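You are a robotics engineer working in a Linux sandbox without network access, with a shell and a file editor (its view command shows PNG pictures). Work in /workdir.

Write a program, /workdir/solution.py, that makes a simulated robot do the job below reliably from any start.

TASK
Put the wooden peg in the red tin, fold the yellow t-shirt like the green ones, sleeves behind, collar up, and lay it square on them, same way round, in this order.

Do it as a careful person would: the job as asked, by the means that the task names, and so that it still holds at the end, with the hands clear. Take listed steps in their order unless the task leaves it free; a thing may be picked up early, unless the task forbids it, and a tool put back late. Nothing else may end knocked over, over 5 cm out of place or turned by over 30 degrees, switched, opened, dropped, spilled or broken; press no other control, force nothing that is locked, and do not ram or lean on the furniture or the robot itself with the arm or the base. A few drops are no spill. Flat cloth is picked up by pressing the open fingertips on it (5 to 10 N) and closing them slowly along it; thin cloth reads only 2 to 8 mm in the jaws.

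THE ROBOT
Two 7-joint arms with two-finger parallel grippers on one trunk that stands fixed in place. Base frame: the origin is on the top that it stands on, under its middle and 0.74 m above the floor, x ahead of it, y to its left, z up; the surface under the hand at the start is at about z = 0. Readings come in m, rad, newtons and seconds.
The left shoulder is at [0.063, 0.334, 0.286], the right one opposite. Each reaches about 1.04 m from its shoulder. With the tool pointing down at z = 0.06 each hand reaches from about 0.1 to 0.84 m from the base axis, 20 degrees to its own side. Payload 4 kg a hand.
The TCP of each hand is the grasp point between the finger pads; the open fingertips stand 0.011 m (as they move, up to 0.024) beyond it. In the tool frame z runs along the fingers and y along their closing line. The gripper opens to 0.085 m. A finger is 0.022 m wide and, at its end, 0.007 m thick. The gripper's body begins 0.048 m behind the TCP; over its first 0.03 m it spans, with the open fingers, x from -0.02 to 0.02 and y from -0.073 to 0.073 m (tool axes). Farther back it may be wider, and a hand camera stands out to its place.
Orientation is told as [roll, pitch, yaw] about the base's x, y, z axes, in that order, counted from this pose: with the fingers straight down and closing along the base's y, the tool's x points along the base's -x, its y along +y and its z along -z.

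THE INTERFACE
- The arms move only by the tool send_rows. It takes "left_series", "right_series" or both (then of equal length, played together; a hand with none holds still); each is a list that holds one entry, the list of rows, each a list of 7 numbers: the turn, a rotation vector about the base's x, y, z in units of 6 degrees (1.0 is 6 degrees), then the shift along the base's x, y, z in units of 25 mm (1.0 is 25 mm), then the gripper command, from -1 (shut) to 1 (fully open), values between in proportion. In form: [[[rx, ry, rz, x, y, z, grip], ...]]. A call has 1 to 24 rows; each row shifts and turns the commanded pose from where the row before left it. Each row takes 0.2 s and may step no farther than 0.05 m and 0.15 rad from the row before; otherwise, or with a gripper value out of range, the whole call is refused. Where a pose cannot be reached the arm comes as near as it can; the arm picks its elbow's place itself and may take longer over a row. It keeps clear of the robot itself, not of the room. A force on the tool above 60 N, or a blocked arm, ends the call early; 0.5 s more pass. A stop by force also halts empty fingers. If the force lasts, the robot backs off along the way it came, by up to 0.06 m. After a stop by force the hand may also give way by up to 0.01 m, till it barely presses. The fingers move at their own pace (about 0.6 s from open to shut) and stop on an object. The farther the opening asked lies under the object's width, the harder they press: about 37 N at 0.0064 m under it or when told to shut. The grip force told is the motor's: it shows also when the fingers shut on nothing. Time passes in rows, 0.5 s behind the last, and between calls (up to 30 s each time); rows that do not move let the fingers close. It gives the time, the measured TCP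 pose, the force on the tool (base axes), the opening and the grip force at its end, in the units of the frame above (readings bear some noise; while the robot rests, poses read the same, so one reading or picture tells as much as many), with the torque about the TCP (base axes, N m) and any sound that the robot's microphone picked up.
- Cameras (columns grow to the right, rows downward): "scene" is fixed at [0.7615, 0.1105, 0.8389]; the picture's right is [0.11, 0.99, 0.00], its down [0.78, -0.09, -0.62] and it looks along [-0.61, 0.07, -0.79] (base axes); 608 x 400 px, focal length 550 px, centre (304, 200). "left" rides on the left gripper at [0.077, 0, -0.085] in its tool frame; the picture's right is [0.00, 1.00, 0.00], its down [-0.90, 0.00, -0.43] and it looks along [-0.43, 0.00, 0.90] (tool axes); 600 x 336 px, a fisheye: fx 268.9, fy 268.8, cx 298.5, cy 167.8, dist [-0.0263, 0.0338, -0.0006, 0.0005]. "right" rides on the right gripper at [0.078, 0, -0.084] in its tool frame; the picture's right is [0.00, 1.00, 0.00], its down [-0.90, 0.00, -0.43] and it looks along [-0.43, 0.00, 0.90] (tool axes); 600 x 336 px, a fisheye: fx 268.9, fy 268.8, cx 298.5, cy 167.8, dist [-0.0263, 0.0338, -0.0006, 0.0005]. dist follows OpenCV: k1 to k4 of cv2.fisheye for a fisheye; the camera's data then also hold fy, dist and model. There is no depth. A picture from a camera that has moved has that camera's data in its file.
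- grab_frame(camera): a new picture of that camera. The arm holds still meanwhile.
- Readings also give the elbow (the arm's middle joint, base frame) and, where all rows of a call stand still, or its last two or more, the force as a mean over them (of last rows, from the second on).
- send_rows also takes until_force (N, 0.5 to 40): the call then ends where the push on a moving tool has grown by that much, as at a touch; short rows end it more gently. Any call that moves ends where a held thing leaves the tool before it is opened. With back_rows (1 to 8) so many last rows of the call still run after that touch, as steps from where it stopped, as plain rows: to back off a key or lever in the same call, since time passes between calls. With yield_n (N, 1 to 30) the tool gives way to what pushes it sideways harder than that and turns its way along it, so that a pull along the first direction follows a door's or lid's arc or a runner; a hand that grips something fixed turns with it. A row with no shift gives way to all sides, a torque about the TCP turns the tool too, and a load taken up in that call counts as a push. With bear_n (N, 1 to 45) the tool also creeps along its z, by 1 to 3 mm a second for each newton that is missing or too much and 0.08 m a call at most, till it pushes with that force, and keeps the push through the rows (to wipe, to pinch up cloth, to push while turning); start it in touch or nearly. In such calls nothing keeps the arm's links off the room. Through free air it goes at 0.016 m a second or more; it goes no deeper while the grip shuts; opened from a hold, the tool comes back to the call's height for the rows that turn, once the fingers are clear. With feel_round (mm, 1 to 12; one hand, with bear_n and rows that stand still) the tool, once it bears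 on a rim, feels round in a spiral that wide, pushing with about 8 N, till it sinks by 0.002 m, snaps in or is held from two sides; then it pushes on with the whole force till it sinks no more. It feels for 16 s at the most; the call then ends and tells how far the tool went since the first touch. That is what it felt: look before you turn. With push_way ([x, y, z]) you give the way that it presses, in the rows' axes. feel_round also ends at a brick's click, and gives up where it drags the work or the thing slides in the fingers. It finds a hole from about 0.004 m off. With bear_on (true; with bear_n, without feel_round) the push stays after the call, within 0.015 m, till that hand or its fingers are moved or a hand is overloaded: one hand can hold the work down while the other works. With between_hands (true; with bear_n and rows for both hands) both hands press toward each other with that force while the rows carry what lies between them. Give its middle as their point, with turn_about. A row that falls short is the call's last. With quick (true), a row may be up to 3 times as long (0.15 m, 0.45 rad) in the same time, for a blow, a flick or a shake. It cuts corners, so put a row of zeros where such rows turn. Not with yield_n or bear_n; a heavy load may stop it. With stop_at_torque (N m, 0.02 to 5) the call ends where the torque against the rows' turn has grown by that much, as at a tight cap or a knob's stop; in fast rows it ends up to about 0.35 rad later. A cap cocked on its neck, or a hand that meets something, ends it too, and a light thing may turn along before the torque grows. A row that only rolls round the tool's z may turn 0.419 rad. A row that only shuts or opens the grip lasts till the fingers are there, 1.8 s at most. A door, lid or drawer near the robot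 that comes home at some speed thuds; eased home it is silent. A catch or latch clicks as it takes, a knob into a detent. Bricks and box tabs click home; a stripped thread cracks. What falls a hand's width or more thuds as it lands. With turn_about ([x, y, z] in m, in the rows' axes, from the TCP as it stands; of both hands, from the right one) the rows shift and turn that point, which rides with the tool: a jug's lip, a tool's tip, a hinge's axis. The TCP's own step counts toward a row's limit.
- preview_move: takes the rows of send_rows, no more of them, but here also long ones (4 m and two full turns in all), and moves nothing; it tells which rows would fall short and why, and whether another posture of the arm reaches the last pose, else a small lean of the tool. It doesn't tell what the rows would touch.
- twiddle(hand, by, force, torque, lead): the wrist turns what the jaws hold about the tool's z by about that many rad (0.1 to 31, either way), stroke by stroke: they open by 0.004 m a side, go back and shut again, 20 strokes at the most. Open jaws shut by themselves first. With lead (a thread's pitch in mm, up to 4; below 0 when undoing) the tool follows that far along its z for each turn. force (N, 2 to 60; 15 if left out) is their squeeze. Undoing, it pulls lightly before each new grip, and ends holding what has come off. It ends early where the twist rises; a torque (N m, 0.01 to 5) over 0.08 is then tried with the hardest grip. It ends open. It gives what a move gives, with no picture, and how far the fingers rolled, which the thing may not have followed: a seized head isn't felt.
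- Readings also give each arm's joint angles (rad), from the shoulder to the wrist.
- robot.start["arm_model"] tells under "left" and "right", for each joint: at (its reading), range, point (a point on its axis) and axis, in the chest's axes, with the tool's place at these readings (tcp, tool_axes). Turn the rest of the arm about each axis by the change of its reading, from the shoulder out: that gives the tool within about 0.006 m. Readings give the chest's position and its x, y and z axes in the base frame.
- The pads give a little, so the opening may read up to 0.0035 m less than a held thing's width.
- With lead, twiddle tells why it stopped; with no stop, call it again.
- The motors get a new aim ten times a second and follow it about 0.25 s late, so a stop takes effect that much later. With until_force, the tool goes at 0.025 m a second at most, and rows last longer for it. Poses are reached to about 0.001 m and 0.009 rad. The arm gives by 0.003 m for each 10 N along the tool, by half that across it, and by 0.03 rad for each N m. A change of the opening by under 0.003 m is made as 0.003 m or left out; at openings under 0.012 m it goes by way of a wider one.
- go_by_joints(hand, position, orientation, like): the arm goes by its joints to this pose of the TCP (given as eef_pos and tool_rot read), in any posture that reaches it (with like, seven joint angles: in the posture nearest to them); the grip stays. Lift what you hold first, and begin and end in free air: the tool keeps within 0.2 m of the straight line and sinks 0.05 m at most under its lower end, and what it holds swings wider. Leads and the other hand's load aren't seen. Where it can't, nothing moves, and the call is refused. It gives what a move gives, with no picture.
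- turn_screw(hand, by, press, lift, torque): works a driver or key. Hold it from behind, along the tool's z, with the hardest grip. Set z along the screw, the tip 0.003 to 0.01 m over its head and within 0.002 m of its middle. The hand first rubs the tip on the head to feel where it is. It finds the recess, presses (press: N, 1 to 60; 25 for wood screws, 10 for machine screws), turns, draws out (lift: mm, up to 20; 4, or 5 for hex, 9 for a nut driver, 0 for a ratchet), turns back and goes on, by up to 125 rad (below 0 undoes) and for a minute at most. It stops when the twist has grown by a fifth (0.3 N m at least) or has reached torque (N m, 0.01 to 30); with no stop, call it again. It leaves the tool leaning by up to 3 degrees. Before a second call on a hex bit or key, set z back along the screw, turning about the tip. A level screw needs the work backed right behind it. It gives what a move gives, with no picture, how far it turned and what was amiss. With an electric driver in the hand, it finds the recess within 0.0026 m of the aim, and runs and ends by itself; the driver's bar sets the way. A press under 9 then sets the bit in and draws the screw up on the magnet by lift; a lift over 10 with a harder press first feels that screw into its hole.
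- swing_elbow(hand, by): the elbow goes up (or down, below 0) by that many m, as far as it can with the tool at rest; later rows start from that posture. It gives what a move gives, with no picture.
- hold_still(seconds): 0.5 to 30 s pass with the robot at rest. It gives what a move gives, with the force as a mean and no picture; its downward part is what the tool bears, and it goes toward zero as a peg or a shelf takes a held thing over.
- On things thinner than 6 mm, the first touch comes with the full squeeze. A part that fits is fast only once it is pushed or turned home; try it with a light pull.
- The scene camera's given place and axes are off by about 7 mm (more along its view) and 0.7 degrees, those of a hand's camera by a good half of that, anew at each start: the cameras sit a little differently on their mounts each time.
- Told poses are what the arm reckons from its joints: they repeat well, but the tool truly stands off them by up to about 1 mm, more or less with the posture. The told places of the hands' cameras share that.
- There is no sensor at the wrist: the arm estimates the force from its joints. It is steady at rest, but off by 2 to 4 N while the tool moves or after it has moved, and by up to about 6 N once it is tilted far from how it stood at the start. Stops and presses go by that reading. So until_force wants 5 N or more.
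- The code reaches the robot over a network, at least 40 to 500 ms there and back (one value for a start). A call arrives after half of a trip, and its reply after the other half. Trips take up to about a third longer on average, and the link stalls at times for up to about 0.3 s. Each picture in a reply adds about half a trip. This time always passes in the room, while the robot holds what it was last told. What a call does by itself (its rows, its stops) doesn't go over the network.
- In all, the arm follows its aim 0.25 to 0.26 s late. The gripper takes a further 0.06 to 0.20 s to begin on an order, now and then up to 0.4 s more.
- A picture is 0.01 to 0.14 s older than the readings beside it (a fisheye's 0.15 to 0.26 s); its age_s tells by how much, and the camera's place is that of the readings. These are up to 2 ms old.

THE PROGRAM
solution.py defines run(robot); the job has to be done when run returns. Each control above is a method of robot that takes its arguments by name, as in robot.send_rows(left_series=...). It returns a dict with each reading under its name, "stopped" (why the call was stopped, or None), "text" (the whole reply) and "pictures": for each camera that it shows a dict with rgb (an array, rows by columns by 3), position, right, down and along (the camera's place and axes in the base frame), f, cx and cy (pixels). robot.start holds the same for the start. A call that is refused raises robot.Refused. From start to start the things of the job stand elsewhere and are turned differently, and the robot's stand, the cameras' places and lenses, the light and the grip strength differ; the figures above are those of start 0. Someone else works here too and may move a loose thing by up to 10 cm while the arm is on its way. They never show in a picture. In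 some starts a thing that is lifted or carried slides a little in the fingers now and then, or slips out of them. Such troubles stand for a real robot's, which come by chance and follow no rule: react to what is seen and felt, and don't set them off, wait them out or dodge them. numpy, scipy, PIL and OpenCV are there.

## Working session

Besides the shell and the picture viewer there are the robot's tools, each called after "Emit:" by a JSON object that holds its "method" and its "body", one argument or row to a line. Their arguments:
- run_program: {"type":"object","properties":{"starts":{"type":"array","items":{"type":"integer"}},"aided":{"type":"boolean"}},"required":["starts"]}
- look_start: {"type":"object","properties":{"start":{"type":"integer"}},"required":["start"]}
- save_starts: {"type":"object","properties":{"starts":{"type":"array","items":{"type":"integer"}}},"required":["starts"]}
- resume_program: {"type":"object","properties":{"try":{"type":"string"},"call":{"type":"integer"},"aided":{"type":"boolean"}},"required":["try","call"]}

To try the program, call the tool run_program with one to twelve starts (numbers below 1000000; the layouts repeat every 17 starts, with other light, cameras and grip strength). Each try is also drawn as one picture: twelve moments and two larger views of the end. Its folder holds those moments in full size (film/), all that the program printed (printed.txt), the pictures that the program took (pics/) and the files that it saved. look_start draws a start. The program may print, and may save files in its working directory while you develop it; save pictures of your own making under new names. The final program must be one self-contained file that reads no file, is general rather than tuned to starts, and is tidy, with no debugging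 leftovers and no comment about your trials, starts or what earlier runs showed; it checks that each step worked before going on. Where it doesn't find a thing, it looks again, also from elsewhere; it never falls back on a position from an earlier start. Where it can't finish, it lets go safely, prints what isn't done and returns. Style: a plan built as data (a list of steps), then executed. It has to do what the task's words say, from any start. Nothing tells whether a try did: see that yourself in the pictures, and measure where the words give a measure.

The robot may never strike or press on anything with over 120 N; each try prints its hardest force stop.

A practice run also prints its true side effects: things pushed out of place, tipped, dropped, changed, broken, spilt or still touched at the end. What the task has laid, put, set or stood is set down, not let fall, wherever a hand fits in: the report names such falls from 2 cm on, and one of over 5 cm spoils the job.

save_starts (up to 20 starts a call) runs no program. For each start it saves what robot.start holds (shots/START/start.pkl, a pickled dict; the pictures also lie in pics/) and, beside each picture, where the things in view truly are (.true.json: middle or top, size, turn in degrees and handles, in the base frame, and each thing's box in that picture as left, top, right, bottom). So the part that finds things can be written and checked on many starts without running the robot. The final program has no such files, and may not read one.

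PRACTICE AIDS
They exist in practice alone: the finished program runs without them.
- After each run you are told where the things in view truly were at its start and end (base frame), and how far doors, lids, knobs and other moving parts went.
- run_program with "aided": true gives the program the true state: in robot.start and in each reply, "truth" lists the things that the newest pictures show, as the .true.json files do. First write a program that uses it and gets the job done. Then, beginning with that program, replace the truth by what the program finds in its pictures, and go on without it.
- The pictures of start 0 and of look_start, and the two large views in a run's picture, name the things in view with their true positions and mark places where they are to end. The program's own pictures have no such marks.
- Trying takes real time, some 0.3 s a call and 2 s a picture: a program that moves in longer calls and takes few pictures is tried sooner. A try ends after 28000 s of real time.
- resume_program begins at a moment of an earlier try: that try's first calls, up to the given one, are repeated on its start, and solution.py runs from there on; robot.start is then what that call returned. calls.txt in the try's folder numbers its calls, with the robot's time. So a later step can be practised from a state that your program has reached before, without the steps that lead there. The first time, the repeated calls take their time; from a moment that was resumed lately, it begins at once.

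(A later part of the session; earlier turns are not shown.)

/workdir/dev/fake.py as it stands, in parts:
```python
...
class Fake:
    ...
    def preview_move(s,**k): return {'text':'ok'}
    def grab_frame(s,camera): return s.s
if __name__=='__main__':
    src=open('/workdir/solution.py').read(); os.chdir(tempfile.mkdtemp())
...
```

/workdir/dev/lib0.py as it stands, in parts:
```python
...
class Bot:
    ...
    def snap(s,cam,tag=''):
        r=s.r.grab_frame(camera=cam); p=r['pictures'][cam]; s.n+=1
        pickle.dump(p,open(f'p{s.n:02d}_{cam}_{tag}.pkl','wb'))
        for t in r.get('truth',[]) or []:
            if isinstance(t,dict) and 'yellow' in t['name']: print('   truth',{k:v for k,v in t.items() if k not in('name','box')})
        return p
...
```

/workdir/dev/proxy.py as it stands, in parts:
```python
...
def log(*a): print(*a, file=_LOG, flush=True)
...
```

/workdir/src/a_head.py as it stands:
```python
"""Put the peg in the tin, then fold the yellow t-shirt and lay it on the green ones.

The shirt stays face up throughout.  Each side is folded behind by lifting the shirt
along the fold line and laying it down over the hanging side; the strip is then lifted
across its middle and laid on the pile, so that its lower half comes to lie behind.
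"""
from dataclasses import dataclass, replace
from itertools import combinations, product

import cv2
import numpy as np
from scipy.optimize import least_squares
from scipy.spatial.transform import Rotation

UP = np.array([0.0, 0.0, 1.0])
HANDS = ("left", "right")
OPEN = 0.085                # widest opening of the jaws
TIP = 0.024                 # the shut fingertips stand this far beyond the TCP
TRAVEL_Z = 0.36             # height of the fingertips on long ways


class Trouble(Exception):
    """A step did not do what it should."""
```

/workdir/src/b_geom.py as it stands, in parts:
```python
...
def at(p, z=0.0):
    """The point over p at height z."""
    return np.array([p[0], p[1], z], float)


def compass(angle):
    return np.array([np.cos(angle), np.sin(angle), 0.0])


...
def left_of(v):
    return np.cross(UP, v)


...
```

Emit:
{"method": "run_program", "body": {
  "starts": [17,18,19,20,21,22,23,24,25,26,27,28],
  "aided": true
}}

```text
start 17: the program ran to its end; ended at 27 s after 18 calls; force stops 0; side effects: none; picture: runs/006_start17/film.png
truly, at the start (base frame, m): wooden peg middle [0.297, 0.252, 0.008], turned -31.0 degrees; tin top [0.368, 0.364, 0.004], turned 47.0 degrees; yellow gardening t-shirt middle [0.229, -0.096, 0.011], its own corners (two of the hem, then the upper outer ends) [[0.492, -0.066, 0.004], [0.204, 0.131, 0.002], [0.158, 0.005, 0.001], [0.221, -0.265, 0.019]], the middle of its top edge [0.075, -0.173, 0.002], 62% lying open; leaflet middle [0.609, 0.65, 0.133], turned 45.0 degrees; folded green t-shirt middle [0.517, 0.162, 0.031], turned 48.0 degrees; folded green t-shirt middle [0.515, 0.157, 0.01], turned 45.0 degrees; case roof middle [0.707, 0.439, 0.045], turned 45.0 degrees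; red tin middle [0.368, 0.364, 0.02], turned 47.0 degrees
truly, at the end (base frame, m): wooden peg middle [0.297, 0.252, 0.008], turned -31.0 degrees; tin top [0.368, 0.364, 0.004], turned 47.0 degrees; yellow gardening t-shirt middle [0.229, -0.096, 0.011], its own corners (two of the hem, then the upper outer ends) [[0.492, -0.066, 0.004], [0.204, 0.131, 0.002], [0.158, 0.005, 0.001], [0.221, -0.265, 0.019]], the middle of its top edge [0.075, -0.173, 0.002], 62% lying open; folded green t-shirt middle [0.517, 0.162, 0.031], turned 48.0 degrees; folded green t-shirt middle [0.515, 0.157, 0.01], turned 45.0 degrees; red tin middle [0.368, 0.364, 0.02], turned 47.0 degrees; leaflet middle [0.609, 0.65, 0.133], turned 45.0 degrees

start 18: the program ran to its end; ended at 26 s after 18 calls; force stops 0; side effects: none; picture: runs/006_start18/film.png
truly, at the start (base frame, m): wooden peg middle [0.298, 0.261, 0.008], turned 156.0 degrees; tin top [0.361, 0.405, 0.004], turned 57.0 degrees; yellow gardening t-shirt middle [0.228, -0.094, 0.011], its own corners (two of the hem, then the upper outer ends) [[0.491, -0.066, 0.004], [0.204, 0.133, 0.002], [0.157, 0.007, 0.001], [0.219, -0.262, 0.019]], the middle of its top edge [0.074, -0.17, 0.002], 62% lying open; leaflet middle [0.609, 0.65, 0.133], turned 45.0 degrees; red tin middle [0.361, 0.405, 0.02], turned 57.0 degrees; folded green t-shirt middle [0.568, 0.207, 0.031], turned 44.0 degrees; folded green t-shirt middle [0.569, 0.203, 0.01], turned 41.0 degrees; case roof middle [0.707, 0.438, 0.045], turned 45.0 degrees
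truly, at the end (base frame, m): wooden peg middle [0.298, 0.261, 0.008], turned 156.0 degrees; tin top [0.361, 0.405, 0.004], turned 57.0 degrees; yellow gardening t-shirt middle [0.228, -0.094, 0.011], its own corners (two of the hem, then the upper outer ends) [[0.491, -0.066, 0.004], [0.204, 0.133, 0.002], [0.157, 0.007, 0.001], [0.219, -0.262, 0.019]], the middle of its top edge [0.074, -0.17, 0.002], 62% lying open; folded green t-shirt middle [0.568, 0.207, 0.031], turned 44.0 degrees; folded green t-shirt middle [0.569, 0.203, 0.01], turned 41.0 degrees; red tin middle [0.361, 0.405, 0.02], turned 57.0 degrees; leaflet middle [0.609, 0.65, 0.133], turned 45.0 degrees

start 19: the program ran to its end; ended at 29 s after 18 calls; force stops 0; side effects: none; picture: runs/006_start19/film.png
truly, at the start (base frame, m): wooden peg middle [0.279, 0.239, 0.008], turned 105.0 degrees; tin top [0.363, 0.405, 0.004], turned 50.0 degrees; yellow gardening t-shirt middle [0.204, -0.094, 0.011], its own corners (two of the hem, then the upper outer ends) [[0.468, -0.081, 0.004], [0.192, 0.133, 0.002], [0.138, 0.01, 0.001], [0.185, -0.262, 0.019]], the middle of its top edge [0.045, -0.162, 0.002], 62% lying open; red tin middle [0.363, 0.405, 0.02], turned 50.0 degrees; leaflet middle [0.609, 0.65, 0.133], turned 45.0 degrees; folded green t-shirt middle [0.537, 0.174, 0.031], turned 46.0 degrees; folded green t-shirt middle [0.536, 0.169, 0.01], turned 44.0 degrees; case roof middle [0.707, 0.439, 0.045], turned 45.0 degrees
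truly, at the end (base frame, m): wooden peg middle [0.279, 0.239, 0.008], turned 105.0 degrees; tin top [0.363, 0.405, 0.004], turned 50.0 degrees; yellow gardening t-shirt middle [0.204, -0.094, 0.011], its own corners (two of the hem, then the upper outer ends) [[0.468, -0.081, 0.004], [0.192, 0.133, 0.002], [0.138, 0.01, 0.001], [0.185, -0.262, 0.019]], the middle of its top edge [0.045, -0.162, 0.002], 62% lying open; folded green t-shirt middle [0.537, 0.174, 0.031], turned 46.0 degrees; folded green t-shirt middle [0.536, 0.169, 0.01], turned 44.0 degrees; red tin middle [0.363, 0.405, 0.02], turned 50.0 degrees; leaflet middle [0.609, 0.65, 0.133], turned 45.0 degrees

start 20: the program ran to its end; ended at 26 s after 18 calls; force stops 0; side effects: none; picture: runs/006_start20/film.png
truly, at the start (base frame, m): wooden peg middle [0.239, 0.291, 0.008], turned -147.0 degrees; tin top [0.329, 0.403, 0.004], turned 41.0 degrees; yellow gardening t-shirt middle [0.221, -0.095, 0.011], its own corners (two of the hem, then the upper outer ends) [[0.483, -0.058, 0.004], [0.19, 0.131, 0.002], [0.147, 0.004, 0.001], [0.218, -0.264, 0.019]], the middle of its top edge [0.07, -0.177, 0.002], 62% lying open; folded green t-shirt middle [0.496, 0.148, 0.031], turned 47.0 degrees; folded green t-shirt middle [0.495, 0.143, 0.01], turned 44.0 degrees; leaflet middle [0.609, 0.65, 0.133], turned 45.0 degrees; red tin middle [0.329, 0.403, 0.02], turned 41.0 degrees; case roof middle [0.707, 0.438, 0.045], turned 45.0 degrees
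truly, at the end (base frame, m): wooden peg middle [0.239, 0.291, 0.008], turned -147.0 degrees; tin top [0.329, 0.403, 0.004], turned 41.0 degrees; yellow gardening t-shirt middle [0.221, -0.095, 0.011], its own corners (two of the hem, then the upper outer ends) [[0.483, -0.058, 0.004], [0.19, 0.131, 0.002], [0.147, 0.004, 0.001], [0.218, -0.264, 0.019]], the middle of its top edge [0.07, -0.177, 0.002], 62% lying open; folded green t-shirt middle [0.496, 0.148, 0.031], turned 47.0 degrees; folded green t-shirt middle [0.495, 0.143, 0.01], turned 44.0 degrees; red tin middle [0.329, 0.403, 0.02], turned 41.0 degrees; leaflet middle [0.609, 0.65, 0.133], turned 45.0 degrees

start 21: the program ran to its end; ended at 23 s after 18 calls; force stops 0; side effects: none; picture: runs/006_start21/film.png
truly, at the start (base frame, m): wooden peg middle [0.222, 0.266, 0.008], turned 131.0 degrees; tin top [0.354, 0.384, 0.004], turned 64.0 degrees; yellow gardening t-shirt middle [0.188, -0.077, 0.011], its own corners (two of the hem, then the upper outer ends) [[0.448, -0.026, 0.004], [0.145, 0.147, 0.002], [0.109, 0.018, 0.001], [0.194, -0.245, 0.019]], the middle of its top edge [0.041, -0.166, 0.002], 62% lying open; leaflet middle [0.609, 0.65, 0.133], turned 45.0 degrees; red tin middle [0.354, 0.384, 0.02], turned 64.0 degrees; folded green t-shirt middle [0.524, 0.17, 0.031], turned 45.0 degrees; folded green t-shirt middle [0.524, 0.166, 0.01], turned 42.0 degrees; case roof middle [0.707, 0.438, 0.045], turned 45.0 degrees
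truly, at the end (base frame, m): wooden peg middle [0.222, 0.266, 0.008], turned 131.0 degrees; tin top [0.354, 0.384, 0.004], turned 64.0 degrees; yellow gardening t-shirt middle [0.188, -0.077, 0.011], its own corners (two of the hem, then the upper outer ends) [[0.448, -0.026, 0.004], [0.145, 0.147, 0.002], [0.109, 0.018, 0.001], [0.194, -0.245, 0.019]], the middle of its top edge [0.041, -0.166, 0.002], 62% lying open; folded green t-shirt middle [0.524, 0.17, 0.031], turned 45.0 degrees; folded green t-shirt middle [0.524, 0.166, 0.01], turned 42.0 degrees; red tin middle [0.354, 0.384, 0.02], turned 64.0 degrees; leaflet middle [0.609, 0.65, 0.133], turned 45.0 degrees

start 22: the program ran to its end; ended at 27 s after 18 calls; force stops 0; side effects: none; picture: runs/006_start22/film.png
truly, at the start (base frame, m): wooden peg middle [0.308, 0.214, 0.008], turned 62.0 degrees; tin top [0.392, 0.355, 0.004], turned 37.0 degrees; yellow gardening t-shirt middle [0.236, -0.095, 0.011], its own corners (two of the hem, then the upper outer ends) [[0.496, -0.046, 0.004], [0.194, 0.129, 0.002], [0.158, 0.0, 0.001], [0.241, -0.264, 0.019]], the middle of its top edge [0.089, -0.184, 0.002], 62% lying open; red tin middle [0.392, 0.355, 0.02], turned 37.0 degrees; leaflet middle [0.609, 0.65, 0.133], turned 45.0 degrees; folded green t-shirt middle [0.525, 0.164, 0.031], turned 47.0 degrees; case roof middle [0.707, 0.439, 0.045], turned 45.0 degrees; folded green t-shirt middle [0.524, 0.159, 0.01], turned 45.0 degrees; pothos cutting middle [0.781, 0.308, 0.052], turned 45.0 degrees
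truly, at the end (base frame, m): wooden peg middle [0.308, 0.214, 0.008], turned 62.0 degrees; tin top [0.392, 0.355, 0.004], turned 37.0 degrees; yellow gardening t-shirt middle [0.236, -0.095, 0.011], its own corners (two of the hem, then the upper outer ends) [[0.496, -0.046, 0.004], [0.194, 0.129, 0.002], [0.158, 0.0, 0.001], [0.241, -0.264, 0.019]], the middle of its top edge [0.089, -0.184, 0.002], 62% lying open; folded green t-shirt middle [0.525, 0.164, 0.031], turned 47.0 degrees; folded green t-shirt middle [0.524, 0.159, 0.01], turned 45.0 degrees; red tin middle [0.392, 0.355, 0.02], turned 37.0 degrees; leaflet middle [0.609, 0.65, 0.133], turned 45.0 degrees

start 23: the program ran to its end; ended at 31 s after 19 calls; force stops 0; side effects: none; picture: runs/006_start23/film.png
truly, at the start (base frame, m): wooden peg middle [0.161, 0.187, 0.008], turned -120.0 degrees; tin top [0.005, 0.218, 0.004], turned 87.0 degrees; yellow gardening t-shirt middle [0.311, -0.14, 0.011], its own corners (two of the hem, then the upper outer ends) [[0.476, 0.067, 0.004], [0.133, 0.002, 0.002], [0.19, -0.12, 0.001], [0.426, -0.264, 0.019]], the middle of its top edge [0.258, -0.304, 0.002], 62% lying open; folded green t-shirt middle [0.351, 0.319, 0.031], turned 89.0 degrees; folded green t-shirt middle [0.353, 0.317, 0.01], turned 87.0 degrees; pothos cutting middle [0.435, 0.57, 0.052], turned 90.0 degrees; case roof middle [0.29, 0.61, 0.045], turned 90.0 degrees; mint cutting middle [0.435, 0.68, 0.056], turned 90.0 degrees
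truly, at the end (base frame, m): wooden peg middle [0.161, 0.187, 0.008], turned -120.0 degrees; tin top [0.005, 0.218, 0.004], turned 87.0 degrees; yellow gardening t-shirt middle [0.311, -0.14, 0.011], its own corners (two of the hem, then the upper outer ends) [[0.476, 0.067, 0.004], [0.133, 0.002, 0.002], [0.19, -0.12, 0.001], [0.426, -0.264, 0.019]], the middle of its top edge [0.258, -0.304, 0.002], 62% lying open; folded green t-shirt middle [0.351, 0.319, 0.031], turned 89.0 degrees; folded green t-shirt middle [0.353, 0.317, 0.01], turned 87.0 degrees; pothos cutting middle [0.435, 0.57, 0.052], turned 90.0 degrees; mint cutting middle [0.435, 0.68, 0.056], turned 90.0 degrees; case roof middle [0.29, 0.61, 0.045], turned 90.0 degrees; red tin middle [0.005, 0.218, 0.02], turned 87.0 degrees

start 24: the program ran to its end; ended at 28 s after 18 calls; force stops 0; side effects: none; picture: runs/006_start24/film.png
truly, at the start (base frame, m): wooden peg middle [0.247, 0.271, 0.008], turned 140.0 degrees; tin top [0.365, 0.349, 0.004], turned 48.0 degrees; yellow gardening t-shirt middle [0.194, -0.088, 0.011], its own corners (two of the hem, then the upper outer ends) [[0.459, -0.072, 0.004], [0.181, 0.14, 0.002], [0.129, 0.016, 0.001], [0.178, -0.256, 0.019]], the middle of its top edge [0.037, -0.157, 0.002], 62% lying open; leaflet middle [0.644, 0.615, 0.133], turned 45.0 degrees; red tin middle [0.365, 0.349, 0.02], turned 48.0 degrees; case roof middle [0.742, 0.403, 0.045], turned 45.0 degrees; folded green t-shirt middle [0.569, 0.145, 0.031], turned 47.0 degrees; folded green t-shirt middle [0.568, 0.14, 0.01], turned 44.0 degrees; pothos cutting middle [0.817, 0.273, 0.052], turned 45.0 degrees
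truly, at the end (base frame, m): wooden peg middle [0.247, 0.271, 0.008], turned 140.0 degrees; tin top [0.365, 0.349, 0.004], turned 48.0 degrees; yellow gardening t-shirt middle [0.194, -0.088, 0.011], its own corners (two of the hem, then the upper outer ends) [[0.459, -0.072, 0.004], [0.181, 0.14, 0.002], [0.129, 0.016, 0.001], [0.178, -0.256, 0.019]], the middle of its top edge [0.037, -0.157, 0.002], 62% lying open; folded green t-shirt middle [0.569, 0.145, 0.031], turned 47.0 degrees; folded green t-shirt middle [0.568, 0.14, 0.01], turned 44.0 degrees; red tin middle [0.365, 0.349, 0.02], turned 48.0 degrees; leaflet middle [0.644, 0.615, 0.133], turned 45.0 degrees

start 25: the program ran to its end; ended at 25 s after 18 calls; force stops 0; side effects: none; picture: runs/006_start25/film.png
truly, at the start (base frame, m): wooden peg middle [0.173, 0.259, 0.008], turned 149.0 degrees; tin top [0.372, 0.391, 0.004], turned 63.0 degrees; yellow gardening t-shirt middle [0.195, -0.076, 0.011], its own corners (two of the hem, then the upper outer ends) [[0.449, -0.001, 0.004], [0.13, 0.142, 0.002], [0.107, 0.01, 0.001], [0.217, -0.244, 0.019]], the middle of its top edge [0.057, -0.18, 0.002], 62% lying open; leaflet middle [0.609, 0.65, 0.133], turned 45.0 degrees; red tin middle [0.372, 0.391, 0.02], turned 63.0 degrees; folded green t-shirt middle [0.548, 0.187, 0.031], turned 46.0 degrees; folded green t-shirt middle [0.548, 0.182, 0.01], turned 44.0 degrees; case roof middle [0.707, 0.439, 0.045], turned 45.0 degrees
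truly, at the end (base frame, m): wooden peg middle [0.173, 0.259, 0.008], turned 149.0 degrees; tin top [0.372, 0.391, 0.004], turned 63.0 degrees; yellow gardening t-shirt middle [0.195, -0.076, 0.011], its own corners (two of the hem, then the upper outer ends) [[0.449, -0.001, 0.004], [0.13, 0.142, 0.002], [0.107, 0.01, 0.001], [0.217, -0.244, 0.019]], the middle of its top edge [0.057, -0.18, 0.002], 62% lying open; folded green t-shirt middle [0.548, 0.187, 0.031], turned 46.0 degrees; folded green t-shirt middle [0.548, 0.182, 0.01], turned 44.0 degrees; red tin middle [0.372, 0.391, 0.02], turned 63.0 degrees; leaflet middle [0.609, 0.65, 0.133], turned 45.0 degrees

start 26: the program ran to its end; ended at 25 s after 18 calls; force stops 0; side effects: none; picture: runs/006_start26/film.png
truly, at the start (base frame, m): wooden peg middle [0.234, 0.288, 0.008], turned 171.0 degrees; tin top [0.371, 0.335, 0.004], turned 47.0 degrees; yellow gardening t-shirt middle [0.191, -0.09, 0.011], its own corners (two of the hem, then the upper outer ends) [[0.455, -0.071, 0.004], [0.175, 0.137, 0.002], [0.124, 0.013, 0.001], [0.176, -0.258, 0.019]], the middle of its top edge [0.034, -0.161, 0.002], 62% lying open; red tin middle [0.371, 0.335, 0.02], turned 47.0 degrees; leaflet middle [0.609, 0.65, 0.133], turned 45.0 degrees; folded green t-shirt middle [0.553, 0.199, 0.031], turned 48.0 degrees; case roof middle [0.707, 0.439, 0.045], turned 45.0 degrees; folded green t-shirt middle [0.552, 0.194, 0.01], turned 45.0 degrees; pothos cutting middle [0.781, 0.308, 0.052], turned 45.0 degrees
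truly, at the end (base frame, m): wooden peg middle [0.234, 0.288, 0.008], turned 171.0 degrees; tin top [0.371, 0.335, 0.004], turned 47.0 degrees; yellow gardening t-shirt middle [0.191, -0.09, 0.011], its own corners (two of the hem, then the upper outer ends) [[0.455, -0.071, 0.004], [0.175, 0.137, 0.002], [0.124, 0.013, 0.001], [0.176, -0.258, 0.019]], the middle of its top edge [0.034, -0.161, 0.002], 62% lying open; folded green t-shirt middle [0.553, 0.199, 0.031], turned 48.0 degrees; folded green t-shirt middle [0.552, 0.194, 0.01], turned 45.0 degrees; red tin middle [0.371, 0.335, 0.02], turned 47.0 degrees; leaflet middle [0.609, 0.65, 0.133], turned 45.0 degrees

start 27: the program ran to its end; ended at 35 s after 19 calls; force stops 0; side effects: none; picture: runs/006_start27/film.png
truly, at the start (base frame, m): wooden peg middle [0.262, 0.241, 0.008], turned -86.0 degrees; tin top [0.404, 0.341, 0.004], turned 39.0 degrees; yellow gardening t-shirt middle [0.192, -0.092, 0.011], its own corners (two of the hem, then the upper outer ends) [[0.446, -0.018, 0.004], [0.129, 0.127, 0.002], [0.105, -0.005, 0.001], [0.213, -0.259, 0.019]], the middle of its top edge [0.054, -0.194, 0.002], 62% lying open; red tin middle [0.404, 0.341, 0.02], turned 39.0 degrees; folded green t-shirt middle [0.573, 0.142, 0.031], turned 46.0 degrees; folded green t-shirt middle [0.572, 0.138, 0.01], turned 43.0 degrees; leaflet middle [0.644, 0.615, 0.133], turned 45.0 degrees
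truly, at the end (base frame, m): wooden peg middle [0.262, 0.241, 0.008], turned -86.0 degrees; tin top [0.404, 0.341, 0.004], turned 39.0 degrees; yellow gardening t-shirt middle [0.192, -0.092, 0.011], its own corners (two of the hem, then the upper outer ends) [[0.446, -0.018, 0.004], [0.129, 0.127, 0.002], [0.105, -0.005, 0.001], [0.213, -0.259, 0.019]], the middle of its top edge [0.054, -0.194, 0.002], 62% lying open; folded green t-shirt middle [0.573, 0.142, 0.031], turned 46.0 degrees; folded green t-shirt middle [0.572, 0.138, 0.01], turned 43.0 degrees; red tin middle [0.404, 0.341, 0.02], turned 39.0 degrees; leaflet middle [0.644, 0.615, 0.133], turned 45.0 degrees

start 28: the program ran to its end; ended at 28 s after 18 calls; force stops 0; side effects: none; picture: runs/006_start28/film.png
truly, at the start (base frame, m): wooden peg middle [0.251, 0.223, 0.008], turned -113.0 degrees; tin top [0.381, 0.392, 0.004], turned 6.0 degrees; yellow gardening t-shirt middle [0.211, -0.104, 0.011], its own corners (two of the hem, then the upper outer ends) [[0.472, -0.063, 0.004], [0.176, 0.121, 0.002], [0.135, -0.006, 0.001], [0.21, -0.273, 0.019]], the middle of its top edge [0.06, -0.188, 0.002], 62% lying open; folded green t-shirt middle [0.534, 0.174, 0.031], turned 44.0 degrees; red tin middle [0.381, 0.392, 0.02], turned 6.0 degrees; leaflet middle [0.609, 0.65, 0.133], turned 45.0 degrees; folded green t-shirt middle [0.535, 0.17, 0.01], turned 42.0 degrees; case roof middle [0.707, 0.439, 0.045], turned 45.0 degrees
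truly, at the end (base frame, m): wooden peg middle [0.251, 0.223, 0.008], turned -113.0 degrees; tin top [0.381, 0.392, 0.004], turned 6.0 degrees; yellow gardening t-shirt middle [0.211, -0.104, 0.011], its own corners (two of the hem, then the upper outer ends) [[0.472, -0.063, 0.004], [0.176, 0.121, 0.002], [0.135, -0.006, 0.001], [0.21, -0.273, 0.019]], the middle of its top edge [0.06, -0.188, 0.002], 62% lying open; folded green t-shirt middle [0.534, 0.174, 0.031], turned 44.0 degrees; folded green t-shirt middle [0.535, 0.17, 0.01], turned 42.0 degrees; red tin middle [0.381, 0.392, 0.02], turned 6.0 degrees; leaflet middle [0.609, 0.65, 0.133], turned 45.0 degrees
```

```bash
cd /workdir && cat > src/d_eye.py <<'E'
# ---------------------------------------------------------------- seeing

class Chart:
    """A plan view of the level z, put together from pictures of the hand camera."""

    CELL = 0.002
    ORIGIN = np.array([-0.25, -0.65])
    SHAPE = (600, 700)

    def __init__(self, pictures, mount, z=0.0):
        self.z = z
        self.rgb = np.zeros((*self.SHAPE, 3), np.float32)
        points = self.place(np.stack(np.indices(self.SHAPE), -1))
        nearest = np.full(self.SHAPE, np.inf)
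        for picture in pictures:
            column, row, clear = self.pixels(picture, self.rays(picture, points, mount))
            offset = points - picture["position"]
            coarseness = np.linalg.norm(offset, axis=-1) ** 2 / np.abs(offset[..., 2])
            better = clear & (coarseness < nearest)
            view = cv2.remap(picture["rgb"].astype(np.float32), column, row, cv2.INTER_LINEAR)
            self.rgb[better], nearest[better] = view[better], coarseness[better]
        self.seen = np.isfinite(nearest)

    def place(self, cells):
        """Base coordinates of cells given as (row, column)."""
        flat = self.ORIGIN + self.CELL * np.asarray(cells, float)
        return np.concatenate([flat, np.full_like(flat[..., :1], self.z)], -1)

    def cell(self, points):
        return (np.asarray(points)[..., :2] - self.ORIGIN) / self.CELL

    def sample(self, layer, points):
        cells = np.moveaxis(self.cell(points), -1, 0)
        return map_coordinates(layer.astype(np.float32, copy=False), cells, order=1)

    @staticmethod
    def frame(picture):
        return np.array([picture["right"], picture["down"], picture["along"]])

    @staticmethod
    def rays(picture, points, mount):
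        """The points in the axes of a camera that sits off its told place by mount."""
        told = (points - picture["position"]) @ Chart.frame(picture).T
        return (told - mount[:3]) @ Rotation.from_rotvec(mount[3:]).as_matrix()

    @staticmethod
    def pixels(picture, rays):
        """Columns and rows of rays in a fisheye picture, and whether the fingers leave them clear."""
        radius = np.hypot(rays[..., 0], rays[..., 1]) + 1e-9
        angle = np.arctan2(radius, rays[..., 2])
        scale = angle * np.polyval([*picture["dist"][::-1], 1.0], angle ** 2) / radius
        across, down = rays[..., 0] * scale, rays[..., 1] * scale
        column, row = picture["cx"] + picture["f"] * across, picture["cy"] + picture["fy"] * down
        between_fingers = (np.abs(across) < 4.2 * picture["opening"] - 0.1) & (down < 0.48)
        clear = (angle < 1.0) & (row > 1) & ((down < 0.09) | between_fingers)
        return column.astype(np.float32), row.astype(np.float32), clear


E
sed -i 's/^from scipy.optimize import least_squares/from scipy.ndimage import map_coordinates\nfrom scipy.optimize import least_squares/' src/a_head.py
cat > dev/load.py <<'E'
import pickle,glob,numpy as np,cv2,sys,time
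from PIL import Image
def replies(d):
    out=[]
    with open(f'/workdir/runs/{d}/replies.pkl','rb') as f:
        while True:
            try: out.append(pickle.load(f))
            except Exception: return out
def pics(d,cam='right'):
    out=[]
    for i,(n,k,L) in enumerate(replies(d)):
        if n=='grab_frame' and k['camera']==cam:
            p=dict(L['pictures'][cam]); p['opening']=L[cam+'_width'] if cam!='scene' else 0; p['truth']=L.get('truth'); p['n']=i; p['stack']=k.get('_stack'); out.append(p)
    return out
def src():
    g={'__name__':'__main__'}
    exec(''.join(open(f).read() for f in sorted(glob.glob('/workdir/src/*.py'))),g); return g
def save(ims,cols,labels=None,scale=1.0):
    ims=[np.ascontiguousarray(np.clip(i,0,255).astype('u1')) for i in ims]
    ims=[cv2.resize(i,None,fx=scale,fy=scale,interpolation=cv2.INTER_AREA if scale<1 else cv2.INTER_CUBIC) for i in ims]
    for i,l in zip(ims,labels or []): cv2.putText(i,str(l),(3,12),0,0.45,(255,255,255),1)
    while len(ims)%cols: ims.append(ims[0]*0)
    Image.fromarray(np.vstack([np.hstack(ims[i:i+cols]) for i in range(0,len(ims),cols)])).save('/workdir/view/s.png')
def truth(d):
    T={}
    for n,k,L in replies(d):
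        if isinstance(L,dict):
            for t in L.get('truth') or []:
                T.setdefault(t['name']+('2' if 'folded' in t['name'] and t['centre'][2]<0.02 else ''),t)
    return T
E
cat > /tmp/t.py <<'E'
import sys; sys.path.insert(0,'/workdir/dev')
from load import *
globals().update(src())
ims=[];lab=[]
for s in (17,20,23,24,27,28):
    P=pics(f'006_start{s}'); t=time.time(); c=Chart(P[:4],np.zeros(6)); ims.append(c.rgb); lab.append(s)
print(time.time()-t)
save(ims,3,lab,0.75)
E
python3 /tmp/t.py; cut -c1-200 runs/006_start23/log.txt; grep -h "STOP\|short" runs/006*/log.txt | cut -c1-300 | head
```

```text
1 travel<park t=5.1 real=6  | l [0.472, 0.439, 0.404] w=0.0852 g=0.1 Fz=0.8 j7=1.2 el=[0.16, 0.43, 0.68]
2 travel<park t=10.2 real=12  | l [0.443, 0.6, 0.424] w=0.0852 g=0.0 Fz=0.4 j7=-0.6 el=[0.18, 0.45, 0.67]
3 preview_move feasible<_run_code<_run_module_as_main every row is in reach
4 travel t=12.2 real=16  | r [0.31, -0.078, 0.453] w=0.0852 g=0.1 Fz=-1.4 j7=2.4 el=[0.13, -0.28, 0.7]
5 grab_frame {'camera': 'right'} _run_code<_run_module_as_main
6 preview_move feasible<_run_code<_run_module_as_main every row is in reach
7 travel t=16.3 real=22  | r [0.249, -0.08, 0.453] w=0.0852 g=0.0 Fz=-1.3 j7=0.8 el=[0.03, -0.36, 0.7]
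8 travel t=20.0 real=27  | r [0.19, -0.082, 0.453] w=0.0852 g=0.1 Fz=-1.3 j7=-1.1 el=[0.01, -0.37, 0.7]
9 grab_frame {'camera': 'right'} _run_code<_run_module_as_main
10 preview_move feasible<_run_code<_run_module_as_main every row is in reach
11 travel t=23.1 real=32  | r [0.348, 0.171, 0.452] w=0.0852 g=0.1 Fz=-1.5 j7=-0.7 el=[0.21, -0.13, 0.62]
12 grab_frame {'camera': 'right'} _run_code<_run_module_as_main
13 preview_move feasible<_run_code<_run_module_as_main every row is in reach
14 travel t=27.0 real=38  | r [0.233, 0.141, 0.403] w=0.0852 g=0.1 Fz=-1.1 j7=0.3 el=[0.21, -0.23, 0.67]
15 grab_frame {'camera': 'right'} _run_code<_run_module_as_main
16 preview_move feasible<_run_code<_run_module_as_main every row is in reach
17 travel t=30.7 real=44  | r [0.353, 0.095, 0.222] w=0.0852 g=0.0 Fz=-0.2 j7=1.3 el=[0.36, -0.24, 0.57]
18 grab_frame {'camera': 'right'} _run_code<_run_module_as_main
19 grab_frame {'camera': 'scene'} _run_code<_run_module_as_mainTraceback (most recent call last):
  File "/tmp/t.py", line 6, in <module>
    P=pics(f'006_start{s}'); t=time.time(); c=Chart(P[:4],np.zeros(6)); ims.append(c.rgb); lab.append(s)
  File "/workdir/dev/load.py", line 13, in pics
    p=dict(L['pictures'][cam]); p['opening']=L[cam+'_width'] if cam!='scene' else 0; p['truth']=L.get('truth'); p['n']=i; p['stack']=k.get('_stack'); out.append(p)
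                                             ~^^^^^^^^^^^^^^
KeyError: 'right_width'
```

View /workdir/view/s.png

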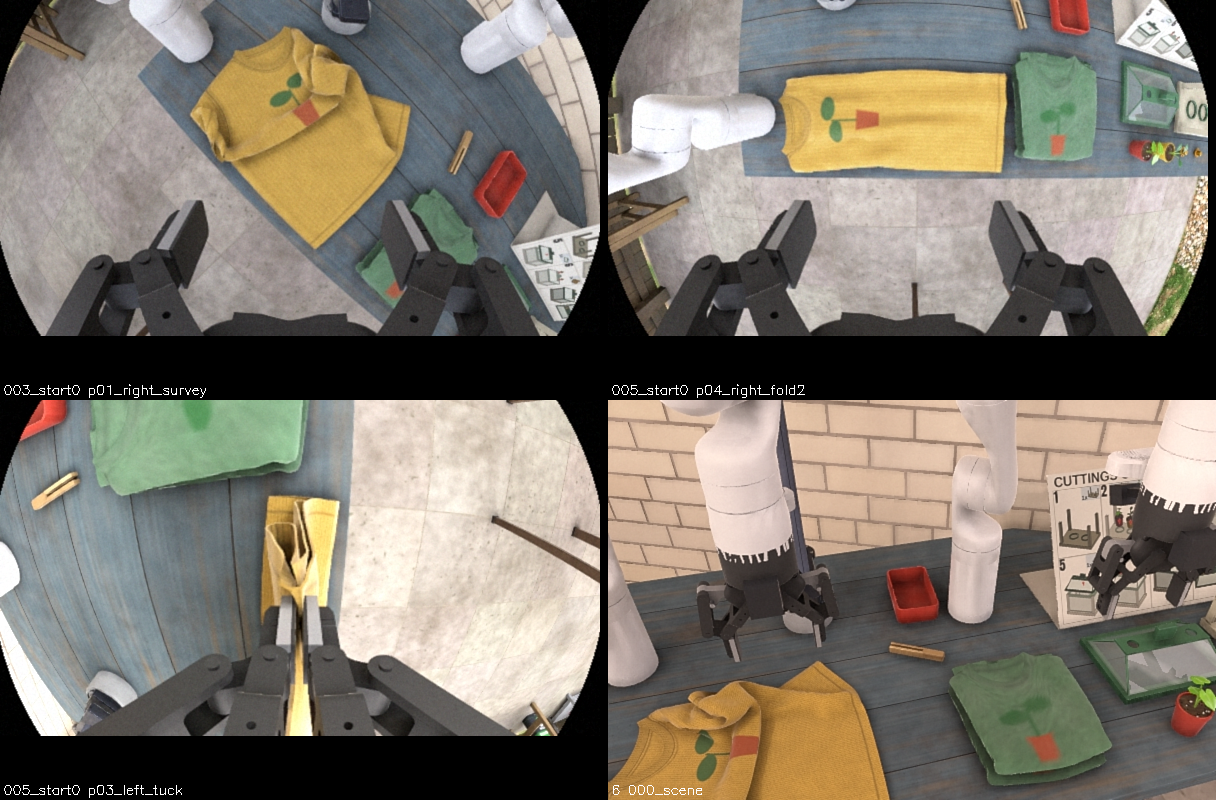

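```bash
cd /workdir && rm -f view/s.png && python3 - <<'E'
s=open('dev/load.py').read()
s=s.replace("        if n=='grab_frame' and","        if isinstance(L,dict) and cam+'_width' in L: w=L[cam+'_width']\n        if n=='grab_frame' and").replace("L[cam+'_width'] if cam!='scene'","w if cam!='scene'")
open('dev/load.py','w').write(s)
E
python3 /tmp/t.py; python3 - <<'E'
import sys; sys.path.insert(0,'/workdir/dev')
from load import *
for s in range(17,29):
    R=replies(f'006_start{s}'); print(s,R[0][2]['left_joint angles'][6],R[0][2]['right_joint angles'][6],end=' | ')
print([k for k in R[3][2]],[k for k in R[2][2]])
E
```

```text
0.30339550971984863
17 -2.375 2.342 | 18 -2.517 2.32 | 19 -2.519 2.347 | 20 -2.491 2.243 | 21 -2.403 2.335 | 22 -2.463 2.347 | 23 2.564 2.351 | 24 -2.594 2.351 | 25 -2.485 2.293 | 26 -2.423 2.276 | 27 2.445 2.335 | 28 -2.541 2.285 | ['stopped', 'text', 't', 'left_eef_pos', 'left_tool_rot', 'left_ft_force', 'left_moment', 'left_width', 'left_grasp_force', 'left_joint angles', 'left_elbow', 'right_eef_pos', 'right_tool_rot', 'right_ft_force', 'right_moment', 'right_width', 'right_grasp_force', 'right_joint angles', 'right_elbow', "right joints allow a turn about the tool's z of", 'chest position', 'chest axes', 'truth', 'pictures'] ['stopped', 'text', 'every row is in reach', 'truth', 'pictures']
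```

View /workdir/view/s.png

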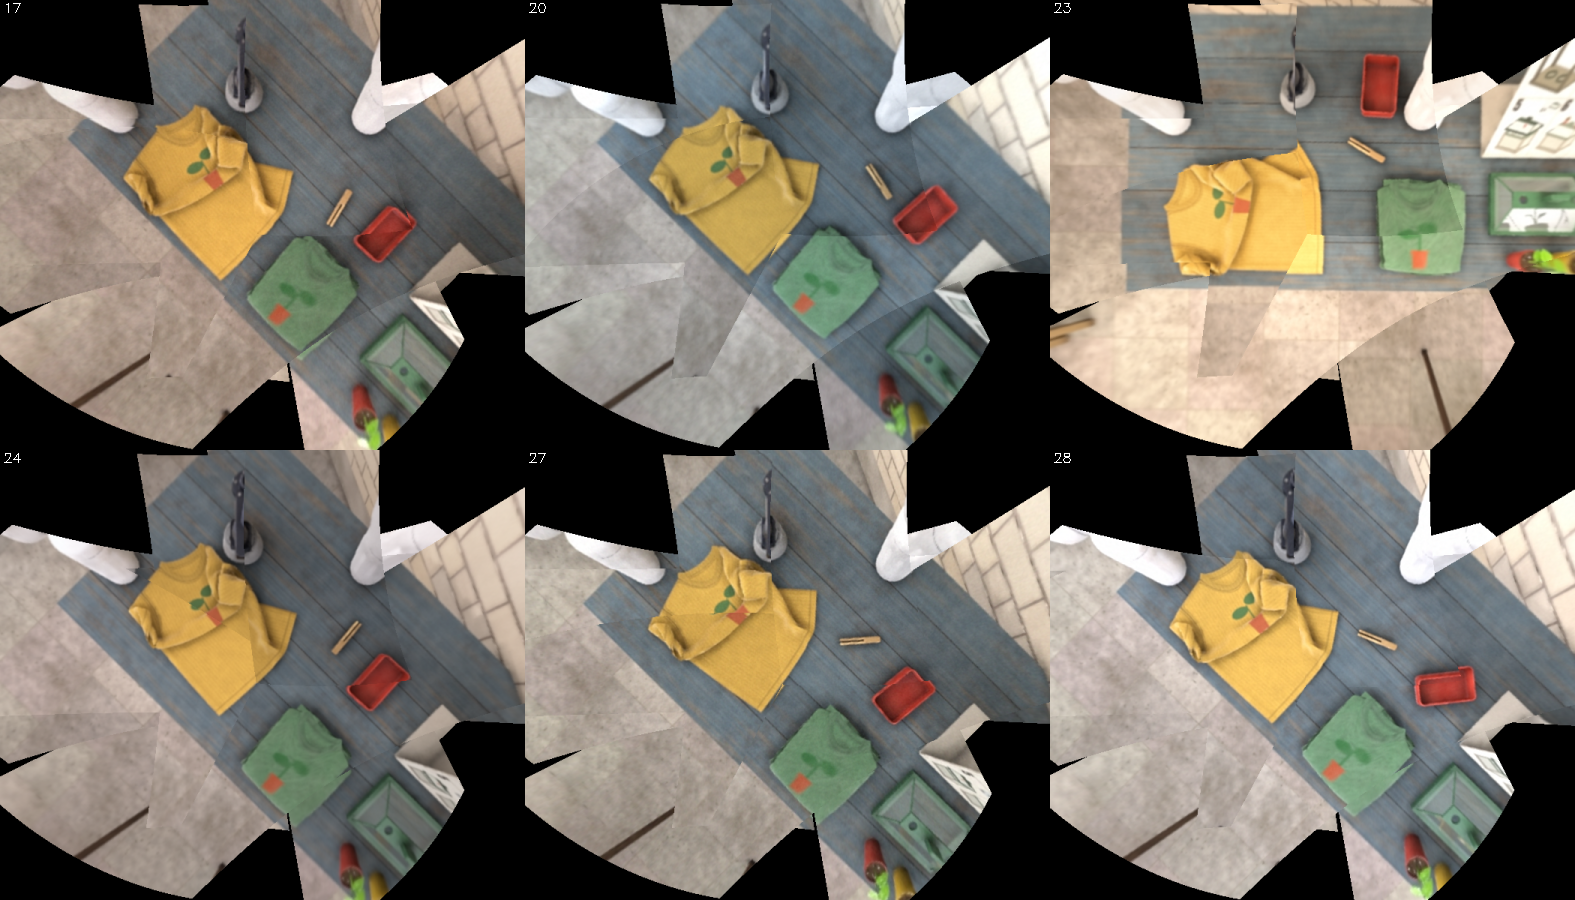

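```bash
cd /workdir && rm -f view/s.png && cat > /tmp/t.py <<'E'
import sys; sys.path.insert(0,'/workdir/dev')
from load import *
globals().update(src())
rows={}
for s in range(17,29):
    d=f'006_start{s}'; P=pics(d); T=truth(d)
    for p in P:
        for name,key,z,hs in [('peg','wooden peg',0.016,(0.04,0.004)),('tin','red tin',0.02,(0.03,0.05)),('pile','folded green t-shirt',0.04,(0.08,0.04)),('shirt','yellow gardening t-shirt',0.0,(0.03,0.03)),('table',None,0,(0.03,0.03))]:
            if key is None: c=np.array([0.08,0.17,0]) if s!=23 else np.array([0.05,-0.15,0]); yaw=0
            elif name=='shirt': c=0.5*np.array(T[key]['centre'])+0.5*np.array(T[key]['own_corners'][0]); yaw=0
            else: c=at(T[key]['centre'],z); yaw=np.radians(T[key]['yaw'])
            g=np.stack(np.meshgrid(np.linspace(-1,1,15)*hs[0],np.linspace(-1,1,15)*hs[1]),-1).reshape(-1,2)
            pts=c+g[:,:1]*compass(yaw)+g[:,1:]*left_of(compass(yaw))
            a,b,ok=Chart.pixels(p,Chart.rays(p,pts,np.zeros(6)))
            if ok.all():
                px=p['rgb'][b.astype(int),a.astype(int)].astype('f4')/255
                hsv=cv2.cvtColor(px[None],cv2.COLOR_RGB2HSV)[0]
                if name=='peg': hsv=hsv[hsv[:,2]>=np.percentile(hsv[:,2],80)]
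                if name=='tin': hsv[:,0]=(hsv[:,0]+180)%360-180
                rows.setdefault(name,[]).append(np.median(hsv,0))
for k,v in rows.items(): v=np.array(v); print(k,len(v),np.round(np.percentile(v,[0,10,50,90,100],axis=0).T,2).tolist())
E
python3 /tmp/t.py
```

```text
peg 53 [[27.76, 30.32, 33.33, 37.69, 50.57], [0.26, 0.31, 0.37, 0.44, 0.47], [0.54, 0.69, 0.84, 1.0, 1.0]]
tin 49 [[2.42, 3.82, 4.86, 5.68, 6.67], [0.64, 0.67, 0.7, 0.74, 0.76], [0.46, 0.49, 0.6, 0.72, 0.85]]
shirt 36 [[35.62, 37.8, 40.06, 42.76, 54.36], [0.46, 0.58, 0.61, 0.64, 0.64], [0.76, 0.8, 0.91, 1.0, 1.0]]
table 30 [[72.0, 120.0, 199.23, 213.33, 217.5], [0.05, 0.05, 0.07, 0.12, 0.15], [0.35, 0.4, 0.43, 0.5, 0.51]]
pile 15 [[95.45, 96.16, 117.21, 132.08, 136.74], [0.23, 0.23, 0.25, 0.27, 0.28], [0.51, 0.52, 0.59, 0.67, 0.72]]
```

```bash
cd /workdir && rm -f view/s.png && cat > /tmp/t.py <<'E'
import sys; sys.path.insert(0,'/workdir/dev')
from load import *
globals().update(src())
rows={}
def feats(rgb):
    L=np.log(rgb+12.0); R,G,B=L[...,0],L[...,1],L[...,2]
    return np.stack([R-G,G-B],-1)
import matplotlib; matplotlib.use('Agg'); import matplotlib.pyplot as plt
E
python3 /tmp/t.py 2>&1 | tail -1; cat > /tmp/t.py <<'E'
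import sys; sys.path.insert(0,'/workdir/dev')
from load import *
globals().update(src())
def feats(rgb):
    L=np.log(rgb+12.0); R,G,B=L[...,0],L[...,1],L[...,2]
    return np.stack([R-G,G-B],-1)
ims=[];lab=[]
for s in range(17,29):
    d=f'006_start{s}'; P=pics(d); c=Chart(P[:4],np.zeros(6)); f=feats(c.rgb)
    a=c.cell([0,-0.3]).astype(int); b=c.cell([0.35,0.3]).astype(int)
    w=f[a[0]:b[0],a[1]:b[1]].reshape(-1,2); w=w[np.abs(w).max(1)<0.3]; m=np.median(w,0); lab.append(f'{s} {np.round(m,2)}')
    f=f-m; im=np.zeros((300,390,3))
    sel=c.seen.copy(); sel[480:]=0; sel[:,600:]=0
    sel&=cv2.morphologyEx(f,cv2.MORPH_GRADIENT,np.ones((3,3))).max(-1)<0.2
    x=np.clip(((f[sel][:,0]+0.6)*200).astype(int),0,389); y=np.clip(((1.2-f[sel][:,1])*200).astype(int),0,299)
    im[y,x]=c.rgb[sel]
    for k in np.arange(-0.4,1.3,0.2): im[::4,int((k+0.6)*200+.5)]=255 if abs(k)<.01 else 90
    for k in np.arange(-0.2,1.1,0.2): im[int((1.2-k)*200+.5),::4]=255 if abs(k)<.01 else 90
    ims.append(im)
save(ims,4,lab)
E
python3 /tmp/t.py
```

```text
ModuleNotFoundError: No module named 'matplotlib'
```

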